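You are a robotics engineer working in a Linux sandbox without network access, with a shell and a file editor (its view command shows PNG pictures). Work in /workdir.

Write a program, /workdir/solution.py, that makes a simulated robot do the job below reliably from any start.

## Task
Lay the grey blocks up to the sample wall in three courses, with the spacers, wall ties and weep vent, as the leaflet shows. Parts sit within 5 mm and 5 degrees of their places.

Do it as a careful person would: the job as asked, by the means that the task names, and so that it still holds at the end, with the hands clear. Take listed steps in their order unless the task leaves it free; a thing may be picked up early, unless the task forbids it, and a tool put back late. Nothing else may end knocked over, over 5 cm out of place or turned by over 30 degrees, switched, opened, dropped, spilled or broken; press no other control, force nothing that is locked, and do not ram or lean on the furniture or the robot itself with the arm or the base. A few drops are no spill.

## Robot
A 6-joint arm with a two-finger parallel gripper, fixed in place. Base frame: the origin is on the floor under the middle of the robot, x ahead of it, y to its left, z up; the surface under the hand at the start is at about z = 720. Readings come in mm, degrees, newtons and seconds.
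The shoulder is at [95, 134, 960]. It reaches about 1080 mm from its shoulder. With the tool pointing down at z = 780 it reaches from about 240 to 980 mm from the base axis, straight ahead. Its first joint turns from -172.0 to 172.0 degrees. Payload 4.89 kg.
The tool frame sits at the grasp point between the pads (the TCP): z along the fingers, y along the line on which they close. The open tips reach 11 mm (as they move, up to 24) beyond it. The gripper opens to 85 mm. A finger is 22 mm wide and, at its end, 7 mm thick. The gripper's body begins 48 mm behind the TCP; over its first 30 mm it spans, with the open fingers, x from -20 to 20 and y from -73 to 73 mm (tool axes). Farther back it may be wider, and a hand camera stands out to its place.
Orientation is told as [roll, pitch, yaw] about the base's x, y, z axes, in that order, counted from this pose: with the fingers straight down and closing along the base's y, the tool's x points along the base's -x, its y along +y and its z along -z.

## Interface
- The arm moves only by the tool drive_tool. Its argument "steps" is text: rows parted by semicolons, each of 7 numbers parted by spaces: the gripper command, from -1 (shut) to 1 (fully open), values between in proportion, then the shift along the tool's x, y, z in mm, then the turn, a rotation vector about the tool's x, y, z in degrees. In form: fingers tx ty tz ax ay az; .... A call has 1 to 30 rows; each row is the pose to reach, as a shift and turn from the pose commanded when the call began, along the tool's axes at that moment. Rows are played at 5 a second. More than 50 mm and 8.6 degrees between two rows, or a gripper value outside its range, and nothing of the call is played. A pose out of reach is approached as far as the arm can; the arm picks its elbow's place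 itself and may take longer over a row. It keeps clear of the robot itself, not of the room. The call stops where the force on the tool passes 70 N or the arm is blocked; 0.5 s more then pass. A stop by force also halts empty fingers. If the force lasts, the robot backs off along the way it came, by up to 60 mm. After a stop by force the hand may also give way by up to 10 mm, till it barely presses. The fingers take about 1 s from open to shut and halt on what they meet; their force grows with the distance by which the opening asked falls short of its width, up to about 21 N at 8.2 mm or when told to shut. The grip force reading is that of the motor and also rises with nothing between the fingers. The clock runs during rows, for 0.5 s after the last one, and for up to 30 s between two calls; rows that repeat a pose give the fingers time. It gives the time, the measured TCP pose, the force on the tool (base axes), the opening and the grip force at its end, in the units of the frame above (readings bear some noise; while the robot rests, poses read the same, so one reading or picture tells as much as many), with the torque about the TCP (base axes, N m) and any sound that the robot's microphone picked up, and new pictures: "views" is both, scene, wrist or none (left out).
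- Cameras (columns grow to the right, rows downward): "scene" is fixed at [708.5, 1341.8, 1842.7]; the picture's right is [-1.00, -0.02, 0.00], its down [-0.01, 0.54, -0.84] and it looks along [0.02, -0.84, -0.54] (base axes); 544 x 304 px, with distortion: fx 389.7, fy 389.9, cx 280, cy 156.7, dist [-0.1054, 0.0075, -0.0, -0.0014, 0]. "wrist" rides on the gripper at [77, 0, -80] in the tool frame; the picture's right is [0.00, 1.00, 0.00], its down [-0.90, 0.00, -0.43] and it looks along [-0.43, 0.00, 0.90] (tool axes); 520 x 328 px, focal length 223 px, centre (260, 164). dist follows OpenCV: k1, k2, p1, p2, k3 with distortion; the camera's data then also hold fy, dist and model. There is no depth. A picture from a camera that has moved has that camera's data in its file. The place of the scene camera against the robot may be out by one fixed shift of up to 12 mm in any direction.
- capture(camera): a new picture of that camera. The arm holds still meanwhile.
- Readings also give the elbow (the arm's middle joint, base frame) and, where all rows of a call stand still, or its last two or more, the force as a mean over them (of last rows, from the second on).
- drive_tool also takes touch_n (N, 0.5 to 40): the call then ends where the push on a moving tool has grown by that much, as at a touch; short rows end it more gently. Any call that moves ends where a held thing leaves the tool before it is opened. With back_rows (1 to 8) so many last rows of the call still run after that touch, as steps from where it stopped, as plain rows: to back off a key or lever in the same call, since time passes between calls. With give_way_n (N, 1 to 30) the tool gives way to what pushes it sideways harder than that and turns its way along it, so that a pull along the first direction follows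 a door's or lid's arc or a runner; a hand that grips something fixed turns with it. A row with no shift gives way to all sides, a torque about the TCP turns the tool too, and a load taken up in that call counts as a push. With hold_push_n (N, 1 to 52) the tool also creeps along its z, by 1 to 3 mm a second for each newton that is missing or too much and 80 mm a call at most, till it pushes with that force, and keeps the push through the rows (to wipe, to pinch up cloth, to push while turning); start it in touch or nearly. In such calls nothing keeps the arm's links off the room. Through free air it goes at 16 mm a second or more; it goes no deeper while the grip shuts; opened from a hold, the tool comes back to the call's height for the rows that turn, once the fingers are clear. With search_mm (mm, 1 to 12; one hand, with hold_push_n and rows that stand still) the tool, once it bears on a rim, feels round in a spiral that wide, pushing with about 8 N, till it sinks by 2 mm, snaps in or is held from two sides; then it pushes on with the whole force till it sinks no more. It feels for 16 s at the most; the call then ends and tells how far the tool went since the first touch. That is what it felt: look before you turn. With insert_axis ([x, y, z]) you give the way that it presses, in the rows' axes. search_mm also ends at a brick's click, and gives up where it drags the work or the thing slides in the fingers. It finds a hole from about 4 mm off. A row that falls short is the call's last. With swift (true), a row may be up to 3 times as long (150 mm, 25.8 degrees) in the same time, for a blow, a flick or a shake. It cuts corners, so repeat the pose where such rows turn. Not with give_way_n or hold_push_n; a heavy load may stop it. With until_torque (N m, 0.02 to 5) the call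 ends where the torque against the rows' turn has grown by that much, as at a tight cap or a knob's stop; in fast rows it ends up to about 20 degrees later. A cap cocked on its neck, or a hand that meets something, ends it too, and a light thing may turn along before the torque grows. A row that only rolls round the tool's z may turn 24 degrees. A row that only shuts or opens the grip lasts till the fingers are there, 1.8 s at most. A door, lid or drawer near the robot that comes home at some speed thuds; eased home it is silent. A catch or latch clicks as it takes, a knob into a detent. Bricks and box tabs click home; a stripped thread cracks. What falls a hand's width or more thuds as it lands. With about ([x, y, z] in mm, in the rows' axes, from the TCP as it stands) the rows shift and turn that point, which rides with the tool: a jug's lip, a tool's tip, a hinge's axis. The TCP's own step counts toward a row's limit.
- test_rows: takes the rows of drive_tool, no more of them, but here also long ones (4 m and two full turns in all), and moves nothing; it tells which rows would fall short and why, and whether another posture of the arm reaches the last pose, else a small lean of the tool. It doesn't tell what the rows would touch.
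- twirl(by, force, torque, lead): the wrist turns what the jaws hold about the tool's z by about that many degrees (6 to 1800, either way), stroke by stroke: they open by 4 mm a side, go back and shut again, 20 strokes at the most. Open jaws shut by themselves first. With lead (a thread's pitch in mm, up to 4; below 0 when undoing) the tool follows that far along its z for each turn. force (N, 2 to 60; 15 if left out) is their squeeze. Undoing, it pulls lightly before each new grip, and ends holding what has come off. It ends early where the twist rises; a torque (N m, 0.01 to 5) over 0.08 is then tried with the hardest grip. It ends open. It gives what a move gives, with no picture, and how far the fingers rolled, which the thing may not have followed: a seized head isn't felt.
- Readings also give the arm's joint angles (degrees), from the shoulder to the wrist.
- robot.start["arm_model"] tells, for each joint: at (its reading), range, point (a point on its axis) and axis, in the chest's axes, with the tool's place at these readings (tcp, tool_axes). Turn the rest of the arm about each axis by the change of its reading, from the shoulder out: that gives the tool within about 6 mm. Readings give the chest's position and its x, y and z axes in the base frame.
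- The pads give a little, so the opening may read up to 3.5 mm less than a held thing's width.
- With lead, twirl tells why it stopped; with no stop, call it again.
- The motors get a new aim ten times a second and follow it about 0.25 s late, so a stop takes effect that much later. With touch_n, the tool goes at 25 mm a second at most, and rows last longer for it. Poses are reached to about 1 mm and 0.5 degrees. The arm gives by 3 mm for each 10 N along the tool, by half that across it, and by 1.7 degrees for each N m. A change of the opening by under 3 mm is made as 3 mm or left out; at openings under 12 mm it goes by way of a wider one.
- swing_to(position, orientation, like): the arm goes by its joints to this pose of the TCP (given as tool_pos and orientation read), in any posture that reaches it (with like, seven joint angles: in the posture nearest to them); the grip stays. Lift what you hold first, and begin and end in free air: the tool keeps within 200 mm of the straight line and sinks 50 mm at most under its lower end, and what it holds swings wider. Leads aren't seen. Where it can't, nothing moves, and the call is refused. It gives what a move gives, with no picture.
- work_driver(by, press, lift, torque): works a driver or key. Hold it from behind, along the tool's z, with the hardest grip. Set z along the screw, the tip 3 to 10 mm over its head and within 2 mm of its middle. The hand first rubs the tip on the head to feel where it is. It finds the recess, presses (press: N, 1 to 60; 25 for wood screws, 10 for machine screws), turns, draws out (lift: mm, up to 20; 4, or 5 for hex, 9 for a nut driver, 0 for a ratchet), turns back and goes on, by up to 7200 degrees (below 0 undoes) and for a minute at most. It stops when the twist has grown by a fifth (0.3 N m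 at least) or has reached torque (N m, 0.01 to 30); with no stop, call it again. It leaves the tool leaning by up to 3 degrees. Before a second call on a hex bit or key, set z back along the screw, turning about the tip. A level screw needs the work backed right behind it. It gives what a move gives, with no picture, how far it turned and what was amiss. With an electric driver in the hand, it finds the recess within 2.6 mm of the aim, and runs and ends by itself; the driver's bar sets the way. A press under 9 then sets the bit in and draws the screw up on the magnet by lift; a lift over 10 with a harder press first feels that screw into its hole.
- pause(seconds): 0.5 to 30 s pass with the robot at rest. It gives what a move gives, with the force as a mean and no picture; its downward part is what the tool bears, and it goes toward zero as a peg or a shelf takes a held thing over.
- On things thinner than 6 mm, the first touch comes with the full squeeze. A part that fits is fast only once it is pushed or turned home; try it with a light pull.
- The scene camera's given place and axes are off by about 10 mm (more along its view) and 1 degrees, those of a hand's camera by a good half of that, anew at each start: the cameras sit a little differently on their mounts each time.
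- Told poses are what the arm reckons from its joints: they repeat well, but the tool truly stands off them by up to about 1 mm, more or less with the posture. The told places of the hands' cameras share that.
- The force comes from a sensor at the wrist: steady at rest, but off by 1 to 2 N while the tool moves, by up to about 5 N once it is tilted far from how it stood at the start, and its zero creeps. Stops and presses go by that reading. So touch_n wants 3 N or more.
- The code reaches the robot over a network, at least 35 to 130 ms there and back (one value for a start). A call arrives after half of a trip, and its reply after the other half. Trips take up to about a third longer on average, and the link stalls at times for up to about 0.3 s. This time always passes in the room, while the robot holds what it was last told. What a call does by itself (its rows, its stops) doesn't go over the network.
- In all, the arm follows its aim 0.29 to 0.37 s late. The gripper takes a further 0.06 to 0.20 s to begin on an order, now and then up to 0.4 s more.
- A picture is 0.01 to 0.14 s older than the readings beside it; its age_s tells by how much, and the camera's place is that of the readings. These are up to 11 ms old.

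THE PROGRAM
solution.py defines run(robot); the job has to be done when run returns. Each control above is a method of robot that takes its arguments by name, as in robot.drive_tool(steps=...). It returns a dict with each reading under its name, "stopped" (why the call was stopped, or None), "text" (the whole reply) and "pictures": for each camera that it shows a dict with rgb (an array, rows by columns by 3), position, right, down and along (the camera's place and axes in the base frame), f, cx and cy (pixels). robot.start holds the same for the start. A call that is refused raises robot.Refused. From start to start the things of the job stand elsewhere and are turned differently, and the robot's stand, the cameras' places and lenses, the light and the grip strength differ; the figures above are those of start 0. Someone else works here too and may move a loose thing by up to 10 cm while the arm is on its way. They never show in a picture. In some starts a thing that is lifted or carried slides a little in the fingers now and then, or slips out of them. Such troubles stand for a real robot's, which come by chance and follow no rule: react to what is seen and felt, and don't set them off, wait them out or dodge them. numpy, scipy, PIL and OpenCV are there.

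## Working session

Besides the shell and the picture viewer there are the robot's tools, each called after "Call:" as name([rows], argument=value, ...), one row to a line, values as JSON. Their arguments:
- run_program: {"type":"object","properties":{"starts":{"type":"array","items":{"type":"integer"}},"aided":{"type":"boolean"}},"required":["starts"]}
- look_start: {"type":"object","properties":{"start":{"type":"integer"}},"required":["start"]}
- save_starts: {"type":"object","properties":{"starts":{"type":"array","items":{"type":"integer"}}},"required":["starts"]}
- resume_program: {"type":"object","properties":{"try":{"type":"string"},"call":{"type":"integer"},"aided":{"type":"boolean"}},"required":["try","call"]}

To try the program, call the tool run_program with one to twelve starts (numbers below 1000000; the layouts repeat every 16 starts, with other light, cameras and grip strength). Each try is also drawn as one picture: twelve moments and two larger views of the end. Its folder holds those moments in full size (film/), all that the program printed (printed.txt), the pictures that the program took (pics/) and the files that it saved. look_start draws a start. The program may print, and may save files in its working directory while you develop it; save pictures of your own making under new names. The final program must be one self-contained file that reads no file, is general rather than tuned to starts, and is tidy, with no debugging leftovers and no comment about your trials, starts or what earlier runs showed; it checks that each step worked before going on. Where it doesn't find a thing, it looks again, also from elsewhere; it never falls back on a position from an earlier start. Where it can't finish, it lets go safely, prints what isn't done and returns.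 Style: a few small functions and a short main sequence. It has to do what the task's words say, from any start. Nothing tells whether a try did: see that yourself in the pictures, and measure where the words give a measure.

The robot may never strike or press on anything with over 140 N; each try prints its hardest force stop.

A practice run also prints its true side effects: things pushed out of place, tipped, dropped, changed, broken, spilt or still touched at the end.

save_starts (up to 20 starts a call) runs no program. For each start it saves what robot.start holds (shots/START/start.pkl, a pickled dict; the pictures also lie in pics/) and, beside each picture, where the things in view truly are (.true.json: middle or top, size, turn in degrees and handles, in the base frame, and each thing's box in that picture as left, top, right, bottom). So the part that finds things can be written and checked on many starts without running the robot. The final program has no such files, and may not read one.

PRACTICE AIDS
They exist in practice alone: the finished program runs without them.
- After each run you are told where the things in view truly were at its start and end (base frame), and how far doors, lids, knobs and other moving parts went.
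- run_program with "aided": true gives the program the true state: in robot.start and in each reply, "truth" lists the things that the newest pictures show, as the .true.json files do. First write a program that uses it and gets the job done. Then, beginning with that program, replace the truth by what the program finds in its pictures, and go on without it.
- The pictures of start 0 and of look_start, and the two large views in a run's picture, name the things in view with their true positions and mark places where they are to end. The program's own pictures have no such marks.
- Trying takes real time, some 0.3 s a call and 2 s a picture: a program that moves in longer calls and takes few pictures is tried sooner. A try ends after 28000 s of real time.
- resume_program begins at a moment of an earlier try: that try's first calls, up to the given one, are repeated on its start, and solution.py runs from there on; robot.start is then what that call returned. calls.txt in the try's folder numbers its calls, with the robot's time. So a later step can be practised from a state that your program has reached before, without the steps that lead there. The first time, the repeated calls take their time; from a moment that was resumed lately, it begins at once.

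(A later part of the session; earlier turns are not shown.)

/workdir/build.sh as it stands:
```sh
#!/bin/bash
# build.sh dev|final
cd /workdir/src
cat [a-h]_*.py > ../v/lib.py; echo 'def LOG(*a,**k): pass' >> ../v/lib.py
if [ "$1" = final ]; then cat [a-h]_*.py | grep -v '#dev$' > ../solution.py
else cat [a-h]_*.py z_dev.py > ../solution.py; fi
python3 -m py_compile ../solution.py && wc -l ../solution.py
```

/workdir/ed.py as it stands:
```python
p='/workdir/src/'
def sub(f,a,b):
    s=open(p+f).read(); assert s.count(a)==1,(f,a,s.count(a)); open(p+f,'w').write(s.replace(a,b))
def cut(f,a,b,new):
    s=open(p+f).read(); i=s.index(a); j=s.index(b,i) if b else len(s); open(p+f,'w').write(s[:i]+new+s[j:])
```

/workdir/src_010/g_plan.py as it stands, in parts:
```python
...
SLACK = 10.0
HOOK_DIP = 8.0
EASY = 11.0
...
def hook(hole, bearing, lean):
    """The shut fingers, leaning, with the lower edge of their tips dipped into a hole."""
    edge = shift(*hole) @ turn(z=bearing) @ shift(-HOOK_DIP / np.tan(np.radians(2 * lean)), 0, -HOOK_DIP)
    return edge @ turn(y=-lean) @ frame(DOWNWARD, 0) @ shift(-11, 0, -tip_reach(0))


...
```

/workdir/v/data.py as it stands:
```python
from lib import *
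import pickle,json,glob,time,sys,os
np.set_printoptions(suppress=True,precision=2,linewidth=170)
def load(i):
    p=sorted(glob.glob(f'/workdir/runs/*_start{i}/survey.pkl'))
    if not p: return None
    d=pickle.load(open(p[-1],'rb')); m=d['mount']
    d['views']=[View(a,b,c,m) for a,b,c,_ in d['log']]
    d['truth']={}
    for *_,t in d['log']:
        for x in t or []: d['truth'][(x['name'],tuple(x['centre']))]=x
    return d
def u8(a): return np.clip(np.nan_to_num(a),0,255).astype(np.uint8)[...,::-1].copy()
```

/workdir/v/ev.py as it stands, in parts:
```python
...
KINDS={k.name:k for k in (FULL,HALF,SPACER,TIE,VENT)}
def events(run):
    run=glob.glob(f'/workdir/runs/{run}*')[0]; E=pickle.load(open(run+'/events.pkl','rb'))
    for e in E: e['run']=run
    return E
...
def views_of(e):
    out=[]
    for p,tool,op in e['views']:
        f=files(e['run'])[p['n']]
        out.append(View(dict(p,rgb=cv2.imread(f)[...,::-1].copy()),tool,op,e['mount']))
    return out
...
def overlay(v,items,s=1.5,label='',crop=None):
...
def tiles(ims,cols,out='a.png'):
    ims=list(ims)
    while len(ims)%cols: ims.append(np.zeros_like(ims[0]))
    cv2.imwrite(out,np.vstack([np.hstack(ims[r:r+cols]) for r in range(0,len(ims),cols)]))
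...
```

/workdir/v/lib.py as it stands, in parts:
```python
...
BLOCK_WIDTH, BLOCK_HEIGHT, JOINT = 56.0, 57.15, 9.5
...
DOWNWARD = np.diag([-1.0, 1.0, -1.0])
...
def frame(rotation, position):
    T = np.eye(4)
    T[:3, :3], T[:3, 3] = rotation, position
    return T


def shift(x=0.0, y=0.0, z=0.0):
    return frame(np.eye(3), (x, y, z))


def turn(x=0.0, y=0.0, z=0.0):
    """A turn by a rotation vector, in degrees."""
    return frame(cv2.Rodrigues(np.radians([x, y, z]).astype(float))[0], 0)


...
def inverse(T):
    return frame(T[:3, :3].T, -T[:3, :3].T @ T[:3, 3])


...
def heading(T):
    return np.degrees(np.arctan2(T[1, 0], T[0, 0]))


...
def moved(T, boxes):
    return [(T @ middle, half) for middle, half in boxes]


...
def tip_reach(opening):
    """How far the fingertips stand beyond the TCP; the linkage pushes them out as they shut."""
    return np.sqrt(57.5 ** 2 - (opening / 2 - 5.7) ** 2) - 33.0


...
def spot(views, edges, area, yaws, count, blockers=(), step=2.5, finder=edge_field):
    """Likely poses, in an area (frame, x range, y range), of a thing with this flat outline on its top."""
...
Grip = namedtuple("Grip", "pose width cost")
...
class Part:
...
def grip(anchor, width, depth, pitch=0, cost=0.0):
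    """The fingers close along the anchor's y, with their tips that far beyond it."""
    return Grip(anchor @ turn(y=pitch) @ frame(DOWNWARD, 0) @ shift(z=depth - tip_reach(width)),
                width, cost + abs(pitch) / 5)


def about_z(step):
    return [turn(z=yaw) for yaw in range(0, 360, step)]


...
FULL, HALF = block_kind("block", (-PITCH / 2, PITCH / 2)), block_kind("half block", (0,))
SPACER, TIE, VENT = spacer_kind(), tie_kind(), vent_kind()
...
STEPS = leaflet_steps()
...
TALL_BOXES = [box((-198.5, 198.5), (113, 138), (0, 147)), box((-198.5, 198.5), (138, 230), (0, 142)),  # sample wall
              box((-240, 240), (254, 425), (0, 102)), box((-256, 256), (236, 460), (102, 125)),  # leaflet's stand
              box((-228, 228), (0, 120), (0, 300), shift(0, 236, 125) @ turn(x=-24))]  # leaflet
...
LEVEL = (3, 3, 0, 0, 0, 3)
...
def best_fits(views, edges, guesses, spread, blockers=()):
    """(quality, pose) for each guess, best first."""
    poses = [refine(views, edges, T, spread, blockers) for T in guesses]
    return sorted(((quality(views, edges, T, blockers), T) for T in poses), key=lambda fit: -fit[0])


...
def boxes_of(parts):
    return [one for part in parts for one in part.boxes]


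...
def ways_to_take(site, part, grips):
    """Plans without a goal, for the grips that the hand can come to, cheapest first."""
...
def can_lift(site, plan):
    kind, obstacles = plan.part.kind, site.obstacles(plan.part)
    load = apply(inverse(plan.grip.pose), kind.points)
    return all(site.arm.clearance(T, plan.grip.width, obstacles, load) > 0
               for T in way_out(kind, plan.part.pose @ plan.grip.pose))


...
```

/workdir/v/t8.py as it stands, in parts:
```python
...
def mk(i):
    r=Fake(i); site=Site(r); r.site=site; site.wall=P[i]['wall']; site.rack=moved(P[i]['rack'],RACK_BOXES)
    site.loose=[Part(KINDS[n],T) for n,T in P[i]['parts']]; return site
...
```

```bash
cd /workdir && python3 - <<'E'
from ed import *
sub('g_plan.py','HOOK_DIP = 8.0','HOOK_DIP = 11.0')
sub('g_plan.py','shift(-HOOK_DIP / np.tan(np.radians(2 * lean)), 0, -HOOK_DIP)','shift(HOOK_DIP * np.tan(np.radians(lean)) - 12.5, 0, -HOOK_DIP)')
E
./build.sh dev; cd v; python3 lg.py 011_start20 200 | head -30; cat > dbg.py <<'E'
from ev import *
E=[e for e in events('011_start20') if e['tag']=='survey']
e=E[-1]; V=views_of(e); w=e['wall']; print(len(V),[x['n'] for x in E])
T=w@shift(-350,175); laid=[Part(KINDS[n],T) for n,T in e['laid']]
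bl=moved(w,TALL_BOXES)+boxes_of(laid)
area=(w,(-590,590),(-260,440))
G=spot(V,FULL.edges,area,range(0,180,4),12,bl)
for g,T in best_fits(V,FULL.edges,G,LEVEL,bl): print(round(g,2),(inverse(w)@T)[:2,3],heading(inverse(w)@T))
tiles([overlay(v,[],1) for v in V[:6]],3)
E
python3 dbg.py
```

```text
1328 ../solution.py
== 011_start20 stopped: the
   [38] survey B(-357,-60), B(-444,-159), B(-361,24), B(423,-150), B(-362,232), H(342,-41), H(458,-46), s(232,113), s(-190,-120), s(227,-129), s(244,-45), s(-253,133), s(131,-60), s(-66,-103), s(56,-164)
   [91 t168] down stopped[ 0.7  0.4 -6.5]
   [210 t378] pull [-362.  232.    0.] tilt 37 by [   7. -120.    0.]
   [236] survey B(-357,-60), B(423,-150), H(342,-41), H(458,-46), s(244,-45), s(227,-128), s(131,-60), s(56,-164), tie(525,218,t3)
   [242 t445] is_laid block q0.11 at -0.1 0.2 73.5 | -0.1 0.5 -0.0 d -0.1 0.2 -1.2 -0.1 0.5 -0.0 ERR [-50.8  -0.2  32.5] yaw 28.
   296 confirm spacer q0.02 at 244.3 -45.6 0.0 | 0.0 0.0 135.0 d -0.5 -0.1 0.0 0.0 0.0 0.0
   looking again: the spacer is not where it was
   [316] survey B(423,-150), s(337,-41), s(227,-128), s(131,-60), s(56,-164), tie(525,217,t3)
   [390 t709] plan tie cost 11.3 open 62.8 tilt 18
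   looking again: no block is to be seen
   [444] survey 
   [450 t821] is_laid block q0.07 at 100.7 1.9 139.9 | 0.1 -0.0 0.0 d -0.9 1.9 -1.4 0.1 -0.0 0.0 ERR [49.7  2.8 31.9] yaw 35.0 t
   looking again: no block is to be seen
   [470] survey 
   [476 t869] is_laid block q0.06 at 100.2 2.1 139.9 | 0.2 -0.4 0.1 d -1.4 2.1 -1.4 0.2 -0.4 0.1 ERR [49.1  2.9 31.9] yaw 35.1 t
   looking again: no block is to be seen
   stopped: the block could not be laid; not laid: block
   min q {'block': 0.44, 'vent': 0.45, 'spacer': 0.02, 'tie': 0.38, 'half block': 0.5}
10 [38, 236, 316, 444, 470, 496, 522, 548, 574, 600, 626, 652, 678, 704]
0.38 [-361.87  175.79] 177.26752486261623
0.28 [-390.16  177.4 ] 177.04520197233728
0.27 [ -28.45 -240.99] -0.011575945717551443
0.25 [403.9   97.23] -0.22309321868224782
0.25 [-420.04  178.34] 177.40384821604675
0.25 [ -58.81 -240.96] -0.013866757754776582
0.24 [-360.06  120.95] -2.892777328751111
0.21 [408.29  43.61] 0.804695254251262
0.2 [406.67  74.82] -1.9301705116880319
0.19 [408.95 131.18] -0.9807493771098981
0.17 [555.35 346.61] 87.05463974392549
0.16 [555.54 314.23] 87.056768764292
```

View /workdir/v/a.png

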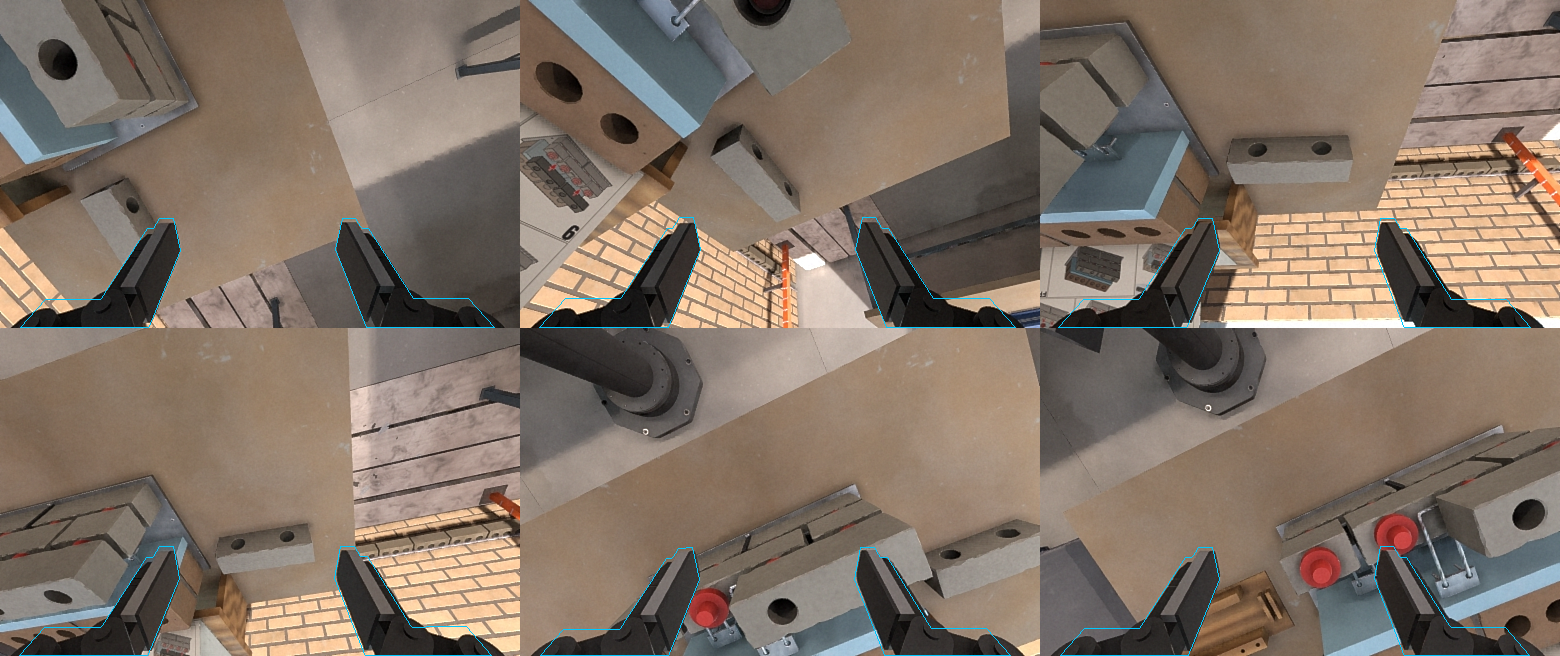

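```bash
cd /workdir/v && cat > t9.py <<'E'
from t8 import *
def skew(x,pitch,roll,half):
    r=np.radians(abs(roll)); over=12   # far tip beyond the far top edge
    # tool frame: lean about block x by roll
    R=turn(x=roll)@turn(y=pitch)@half@frame(DOWNWARD,0)
    s=np.sign(roll) or 1
    edge=np.array([x,s*28,BLOCK_HEIGHT])
    along=turn(x=roll)[:3,:3]@[0,0,-1]; across=turn(x=roll)[:3,:3]@[0,s,0]
    tipfar=edge+(over+11*np.sin(np.radians(abs(pitch))))*along*1.0
    width=(56+(tipfar[1]*s-28))/np.cos(r)
    mid=tipfar-across*width/2
    return Grip(frame(R[:3,:3],mid)@shift(z=-tip_reach(width)),width,abs(pitch)/10+abs(roll)/5)
for i in sorted(P):
    site=mk(i); W=inverse(site.wall); allp=list(site.loose)
    for p in allp:
        if p.kind not in (FULL,HALF): continue
        out=[]
        for n in (1,9):
            site.loose=[p]+[q for q in allp if q.kind is TIE]; site.laid=[Part(k,site.wall@T) for k,T in STEPS[:n]]
            pl=next((q for q in ways_to_take(site,p,p.kind.grips) if can_lift(site,q)),None)
            c=pl.cost if pl else np.inf
            if c<9.5: out.append(None); continue
            xs=(0,40,-40,80,-80) if p.kind is FULL else (0,30,-30)
            G=[((x,pitch,roll),skew(x,pitch,roll,half)) for x in xs for half in about_z(180) for pitch in range(-45,46,15) for roll in range(-30,31,10)]
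            e=ways_to_take(site,p,[g for _,g in G])
            out.append(f'n{n}: {c:.1f} end {len(e)} '+str([(round(float(q.cost),1),[k for k,g in G if g is q.grip][0],round(q.grip.width)) for q in e[:1]]))
        d=p.pose[:3,3]-site.arm.shoulder
        if any(out): print(i,p.kind.name,(W@p.pose)[:2,3].round(),'dist',round(np.hypot(*d[:2])),'off',round((heading(p.pose)-np.degrees(np.arctan2(d[1],d[0]))+90)%180-90),out)
E
python3 t9.py
```

```text
0 block [-377.  243.] dist 1038 off 52 ['n1: inf end 6 [(10.2, (40, 15, 20), 65)]', 'n9: inf end 6 [(10.2, (40, 15, 20), 65)]']
0 half block [315. 286.] dist 871 off -3 ['n1: inf end 50 [(9.0, (0, 0, 20), 64)]', 'n9: inf end 50 [(9.0, (0, 0, 20), 64)]']
3 block [-338.  270.] dist 1066 off -10 ['n1: inf end 14 [(8.1, (-80, -30, -10), 60)]', 'n9: inf end 11 [(8.1, (-80, -30, -10), 60)]']
4 block [-361.  231.] dist 1059 off 51 ['n1: inf end 3 [(13.7, (-80, 0, -30), 72)]', 'n9: inf end 3 [(13.7, (-80, 0, -30), 72)]']
5 block [-309.  232.] dist 980 off 25 ['n1: inf end 4 [(10.9, (-80, 0, -30), 72)]', 'n9: inf end 4 [(10.9, (-80, 0, -30), 72)]']
7 block [-298.  274.] dist 992 off -43 ['n1: inf end 115 [(3.0, (-40, -15, 0), 56)]', 'n9: inf end 109 [(3.0, (-40, -15, 0), 56)]']
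7 block [-438.  261.] dist 1059 off -28 ['n1: inf end 72 [(5.3, (-80, -15, 10), 59)]', 'n9: inf end 66 [(5.3, (-80, -15, 10), 59)]']
8 block [-318.  221.] dist 1016 off 47 ['n1: inf end 3 [(8.0, (0, -15, -20), 65)]', 'n9: inf end 3 [(8.0, (0, -15, -20), 65)]']
11 block [-368.  226.] dist 1031 off -65 ['n1: inf end 60 [(8.0, (-40, -15, 20), 65)]', 'n9: inf end 60 [(8.0, (-40, -15, 20), 65)]']
13 block [-351.  274.] dist 968 off -77 ['n1: inf end 165 [(3.0, (-40, 0, 10), 59)]', 'n9: inf end 165 [(3.0, (-40, 0, 10), 59)]']
14 block [-338.  212.] dist 983 off 57 ['n1: inf end 49 [(5.3, (0, 15, 10), 59)]', 'n9: inf end 49 [(5.3, (0, 15, 10), 59)]']
15 block [-319.  226.] dist 979 off 33 ['n1: inf end 21 [(7.5, (0, -15, -10), 59)]', 'n9: inf end 21 [(7.5, (0, -15, -10), 59)]']
15 block [-485.  135.] dist 1032 off -52 ['n1: inf end 114 [(5.3, (-80, -15, 10), 59)]', 'n9: inf end 114 [(5.3, (-80, -15, 10), 59)]']
```

```bash
cd /workdir/v && grep -h -i vent ../runs/011_start{19,20,22,17}/printed.txt ../runs/010*/printed.txt | grep -v survey | cut -c1-170; cat > dbg.py <<'E'
from ev import *
ims=[]
for run in ('011_start19','011_start20','011_start22'):
    for e in [e for e in events(run) if e['part'] and e['part'][0]=='vent' and e['tag']=='held'][:2]:
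        v=views_of(e)[0]; ims.append(overlay(v,[(VENT.edges,e['part'][1],(0,255,0))],2,f"{e['n']} {e['grade']:.2f}",(190,330,0,328)))
tiles(ims,6)
E
python3 dbg.py
```

```text
[284 t574] confirm vent q0.55 at 290.0 100.3 3.9 | -0.1 -0.2 90.0 d 0.3 -0.3 0.1 -0.1 -0.2 0.1 ERR [ 57.1 132.4  16.3] yaw -37.0 tilt 0
[284 t574] plan vent cost 1.1 open 33.0 tilt 0
[286 t578] confirm vent q0.49 at 290.0 100.0 3.9 | -0.1 -0.2 90.3 d -0.2 -0.0 0.0 0.0 -0.0 0.3 ERR [ 57.1 132.2  16.3] yaw -36.7 tilt 0
[289 t582] confirm vent q0.51 at 290.0 100.6 3.9 | -0.1 -0.2 89.8 d 0.6 0.0 0.0 -0.0 0.0 -0.5 ERR [ 57.1 132.7  16.3] yaw -37.2 tilt 0
[293 t590] held vent q0.61 at -1.4 10.1 82.4 | 0.3 -2.3 90.4 d 4.4 0.5 -3.2 0.1 -2.2 0.1 ERR [99.7  8.9 77.7] yaw 0.3 tilt 0
[298 t598] held vent q0.33 at -1.1 0.4 14.4 | 0.2 1.2 89.5 d -6.6 1.0 4.1 0.2 1.5 -0.3 ERR [100.    1.1   9.7] yaw -0.5 tilt 0
[298 t598] held vent q0.38 at -0.1 20.9 13.6 | -0.1 -11.8 89.6 d 13.8 0.0 3.2 -0.0 -11.5 -0.2 ERR [-100.8   13.7    8.3] yaw -0.4 tilt 0
[300 t600] held vent q0.43 at 0.6 5.1 77.6 | -0.2 0.1 90.0 d -0.3 -0.2 0.4 -0.1 -0.0 -0.1 ERR [-100.1    4.3   72.9] yaw -0.1 tilt 0
[305 t607] held vent q0.23 at -0.4 3.6 15.5 | -0.1 1.6 89.9 d -2.2 0.3 1.9 0.0 1.5 -0.1 ERR [100.5   4.5  10.8] yaw -0.2 tilt 0
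[305 t607] held vent q0.44 at -0.3 -11.1 15.3 | -0.2 13.5 89.7 d -16.9 0.2 1.6 -0.0 13.4 -0.2 ERR [100.6  -3.7   9.8] yaw -0.4 tilt 0
[307 t609] held vent q0.61 at -0.1 8.4 75.3 | 0.2 -1.5 90.4 d 2.7 0.3 -1.5 0.1 -1.7 0.6 ERR [-100.6    6.7   70.6] yaw 0.3 tilt 0
[312 t614] held vent q0.41 at -0.6 6.2 62.7 | 0.3 0.7 89.9 d -1.4 0.9 1.1 0.3 0.8 0.0 ERR [100.5   6.7  58. ] yaw -0.2 tilt 0
[314 t616] held vent q0.57 at 0.8 5.5 78.1 | -0.6 0.1 90.0 d -0.3 -0.9 0.5 -0.3 0.1 0.3 ERR [-100.1    4.7   73.4] yaw -0.0 tilt 0
[319 t623] held vent q0.30 at -1.5 -2.2 11.0 | 0.2 4.4 90.0 d -7.5 0.9 -0.7 0.2 4.5 -0.1 ERR [99.6  0.2  6.2] yaw -0.0 tilt 0
[319 t623] held vent q0.35 at -0.0 37.3 13.7 | 0.2 -25.8 89.2 d 32.0 -0.7 1.9 -0.1 -25.7 -0.8 ERR [-100.7   22.8    5.9] yaw -0.8 tilt 0
[322 t627] confirm vent q0.43 at -1.1 5.8 8.0 | 0.0 0.0 89.6 d -0.2 1.1 0.0 0.0 0.0 -0.4 ERR [99.8  5.8  3.3] yaw -0.5 tilt 0
[79 t146] confirm vent q0.60 at 289.9 100.0 4.0 | -0.1 -0.1 90.0 d 0.1 -0.4 -0.0 -0.1 -0.1 -0.2 ERR [ 58.6 -13.   16.7] yaw 23.0 tilt 0
[79 t146] plan vent cost 0.6 open 33.0 tilt 0
[81 t150] confirm vent q0.59 at 290.2 99.6 4.0 | -0.1 -0.1 89.8 d -0.4 -0.3 0.0 -0.0 0.0 -0.2 ERR [ 58.9 -13.4  16.7] yaw 22.8 tilt 0
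[84 t154] confirm vent q0.51 at 290.0 100.4 4.0 | -0.1 -0.1 90.0 d 0.9 0.3 -0.0 0.0 -0.0 0.2 ERR [ 58.7 -12.5  16.7] yaw 23.0 tilt 0
[88 t162] held vent q0.53 at 0.1 5.4 84.1 | -0.7 -0.4 90.0 d -0.4 -0.3 0.1 -0.6 -0.4 0.0 ERR [101.5   4.8  79.7] yaw 0.0 tilt 0
[93 t169] held vent q0.45 at -0.6 7.5 14.0 | 0.2 -1.1 90.3 d 2.1 0.0 -0.5 -0.1 -1.1 0.3 ERR [101.2   6.4   9.7] yaw 0.3 tilt 0
[96 t172] confirm vent q0.46 at -1.6 3.9 8.1 | 0.0 0.0 88.6 d -2.1 1.6 0.1 0.0 0.0 -1.4 ERR [100.2   3.4   3.8] yaw -1.4 tilt 0
[100 t182] confirm vent q0.58 at 289.9 101.1 3.9 | 0.1 -0.1 90.0 d -0.2 -0.3 -0.1 0.1 -0.1 0.0 ERR [-98.9 -28.6  15.6] yaw -6.1 tilt 1
[100 t182] plan vent cost 0.5 open 33.0 tilt 0
[102 t186] confirm vent q0.54 at 290.0 100.9 3.9 | 0.1 -0.1 90.1 d -0.3 -0.1 -0.0 -0.0 0.0 0.0 ERR [-98.8 -28.9  15.6] yaw -6.1 tilt 1
[105 t190] confirm vent q0.60 at 290.0 101.4 3.9 | 0.1 -0.1 90.5 d 0.5 -0.0 0.0 -0.0 -0.0 0.4 ERR [-98.7 -28.3  15.6] yaw -5.7 tilt 1
[109 t198] held vent q0.60 at -1.3 7.3 86.3 | 0.3 -0.3 90.4 d 0.2 0.5 0.9 0.1 -0.2 0.3 ERR [100.7   7.8  82. ] yaw 0.3 tilt 0
[114 t205] held vent q0.48 at -0.2 5.9 14.8 | 0.0 -0.1 89.6 d -0.6 0.4 0.9 0.1 -0.2 -0.3 ERR [-101.4    6.    10.5] yaw -0.5 tilt 0
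[117 t208] confirm vent q0.55 at -0.4 6.2 8.0 | 0.0 0.0 89.8 d 0.2 0.4 -0.0 0.0 0.0 -0.2 ERR [101.4   6.9   3.6] yaw -0.3 tilt 0
[93 t180] confirm vent q0.59 at 289.6 100.6 4.2 | 0.3 -0.0 90.3 d 0.4 0.4 -0.5 0.3 -0.0 0.3 ERR [-115.4  -18.1   15.5] yaw 26.2 tilt 0
[93 t180] plan vent cost 1.0 open 33.0 tilt 0
[95 t184] confirm vent q0.48 at 289.7 100.2 4.2 | 0.3 -0.0 90.0 d -0.3 -0.1 0.0 -0.0 -0.0 -0.2 ERR [-115.2  -18.4   15.5] yaw 26.0 tilt 0
[98 t188] confirm vent q0.56 at 289.8 100.2 4.2 | 0.3 -0.0 90.7 d -0.0 -0.1 -0.0 0.0 0.0 0.7 ERR [-115.1  -18.4   15.5] yaw 26.6 tilt 0
[102 t196] held vent q0.63 at -0.1 8.5 84.0 | 0.1 -1.3 89.8 d 2.6 0.0 -1.5 -0.1 -1.3 -0.3 ERR [-101.2    6.9   79.3] yaw -0.3 tilt 0
[107 t203] held vent q0.51 at 0.0 2.5 15.7 | -0.2 1.9 90.4 d -3.4 0.3 2.9 0.1 1.6 0.1 ERR [-101.3    2.6   10.9] yaw 0.3 tilt 0
[110 t207] confirm vent q0.45 at -0.3 6.8 7.8 | 0.0 0.0 90.5 d 0.8 0.3 -0.2 0.0 0.0 0.5 ERR [-101.5    5.9    3.1] yaw 0.4 tilt 0
[97 t173] confirm vent q0.67 at 289.7 100.0 3.9 | 0.0 0.0 89.7 d -0.2 0.2 -0.4 0.0 0.0 -0.3 ERR [-113.4  -17.6   15.1] yaw 25.6 tilt 0
[97 t173] plan vent cost 0.1 open 33.0 tilt 0
[99 t177] confirm vent q0.31 at 276.4 78.0 3.9 | 0.0 0.0 87.3 d -22.1 13.1 0.0 -0.0 0.0 -2.3 ERR [ 18.7 127.5   7.1] yaw -4.7 tilt 0
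looking again: the vent is not where it was
[127 t227] confirm vent q0.69 at 289.7 100.1 3.8 | -0.0 -0.2 89.9 d -0.3 0.4 -0.6 -0.0 -0.2 -0.0 ERR [-113.5  -17.6   15. ] yaw 25.8 tilt 0
[127 t227] plan vent cost 0.2 open 33.0 tilt 0
[129 t231] confirm vent q0.62 at 289.5 100.0 3.8 | -0.0 -0.2 89.5 d -0.1 0.2 0.0 -0.0 -0.0 -0.4 ERR [-113.7  -17.7   15. ] yaw 25.4 tilt 0
[132 t236] confirm vent q0.39 at 282.5 104.1 3.9 | -0.0 -0.2 88.7 d 4.1 7.1 0.0 -0.0 0.0 -0.7 ERR [-120.7  -13.6   15. ] yaw 24.7 tilt 0
looking again: the vent is not where it was
[160 t286] confirm vent q0.68 at 289.6 100.1 4.0 | 0.1 -0.2 90.0 d -0.7 0.2 0.4 0.1 -0.2 -0.5 ERR [-113.6  -17.6   15.1] yaw 25.9 tilt 0
[160 t286] plan vent cost 0.2 open 33.0 tilt 0
[162 t289] confirm vent q0.32 at 276.7 77.6 3.9 | 0.1 -0.2 86.8 d -22.5 12.9 0.0 0.0 -0.0 -3.2 ERR [ 19.  127.    7.1] yaw -5.2 tilt 0
looking again: the vent is not where it was
[190 t340] confirm vent q0.68 at 289.9 100.1 4.3 | -0.3 -0.4 89.9 d 0.0 -0.3 0.0 -0.3 -0.4 -0.2 ERR [-113.4  -17.7   15.5] yaw 25.8 tilt 0
[190 t340] plan vent cost 0.2 open 33.0 tilt 1
[192 t343] confirm vent q0.62 at 290.1 100.0 4.3 | -0.3 -0.4 89.6 d -0.1 -0.2 0.0 -0.0 0.0 -0.3 ERR [-113.2  -17.8   15.5] yaw 25.5 tilt 0
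[195 t348] confirm vent q0.63 at 290.0 100.2 4.3 | -0.3 -0.4 90.2 d 0.2 0.1 0.0 0.0 -0.0 0.6 ERR [-113.3  -17.6   15.5] yaw 26.1 tilt 0
[199 t355] held vent q0.52 at -0.4 2.6 88.0 | 0.6 -0.1 91.0 d -1.3 0.9 3.4 0.9 -0.4 0.5 ERR [-101.4    3.5   83.2] yaw 0.9 tilt 0
[203 t361] held vent q0.43 at 0.7 4.7 17.0 | -0.3 1.8 90.1 d -2.0 -0.5 -0.7 -0.2 1.7 -0.2 ERR [-100.9    6.6   12.2] yaw -0.0 tilt 0
[206 t364] confirm vent q0.54 at 2.3 7.2 7.4 | 0.0 0.0 91.2 d 1.2 -2.3 -0.6 0.0 0.0 1.2 ERR [-99.1   8.2   2.5] yaw 1.2 tilt 0
```

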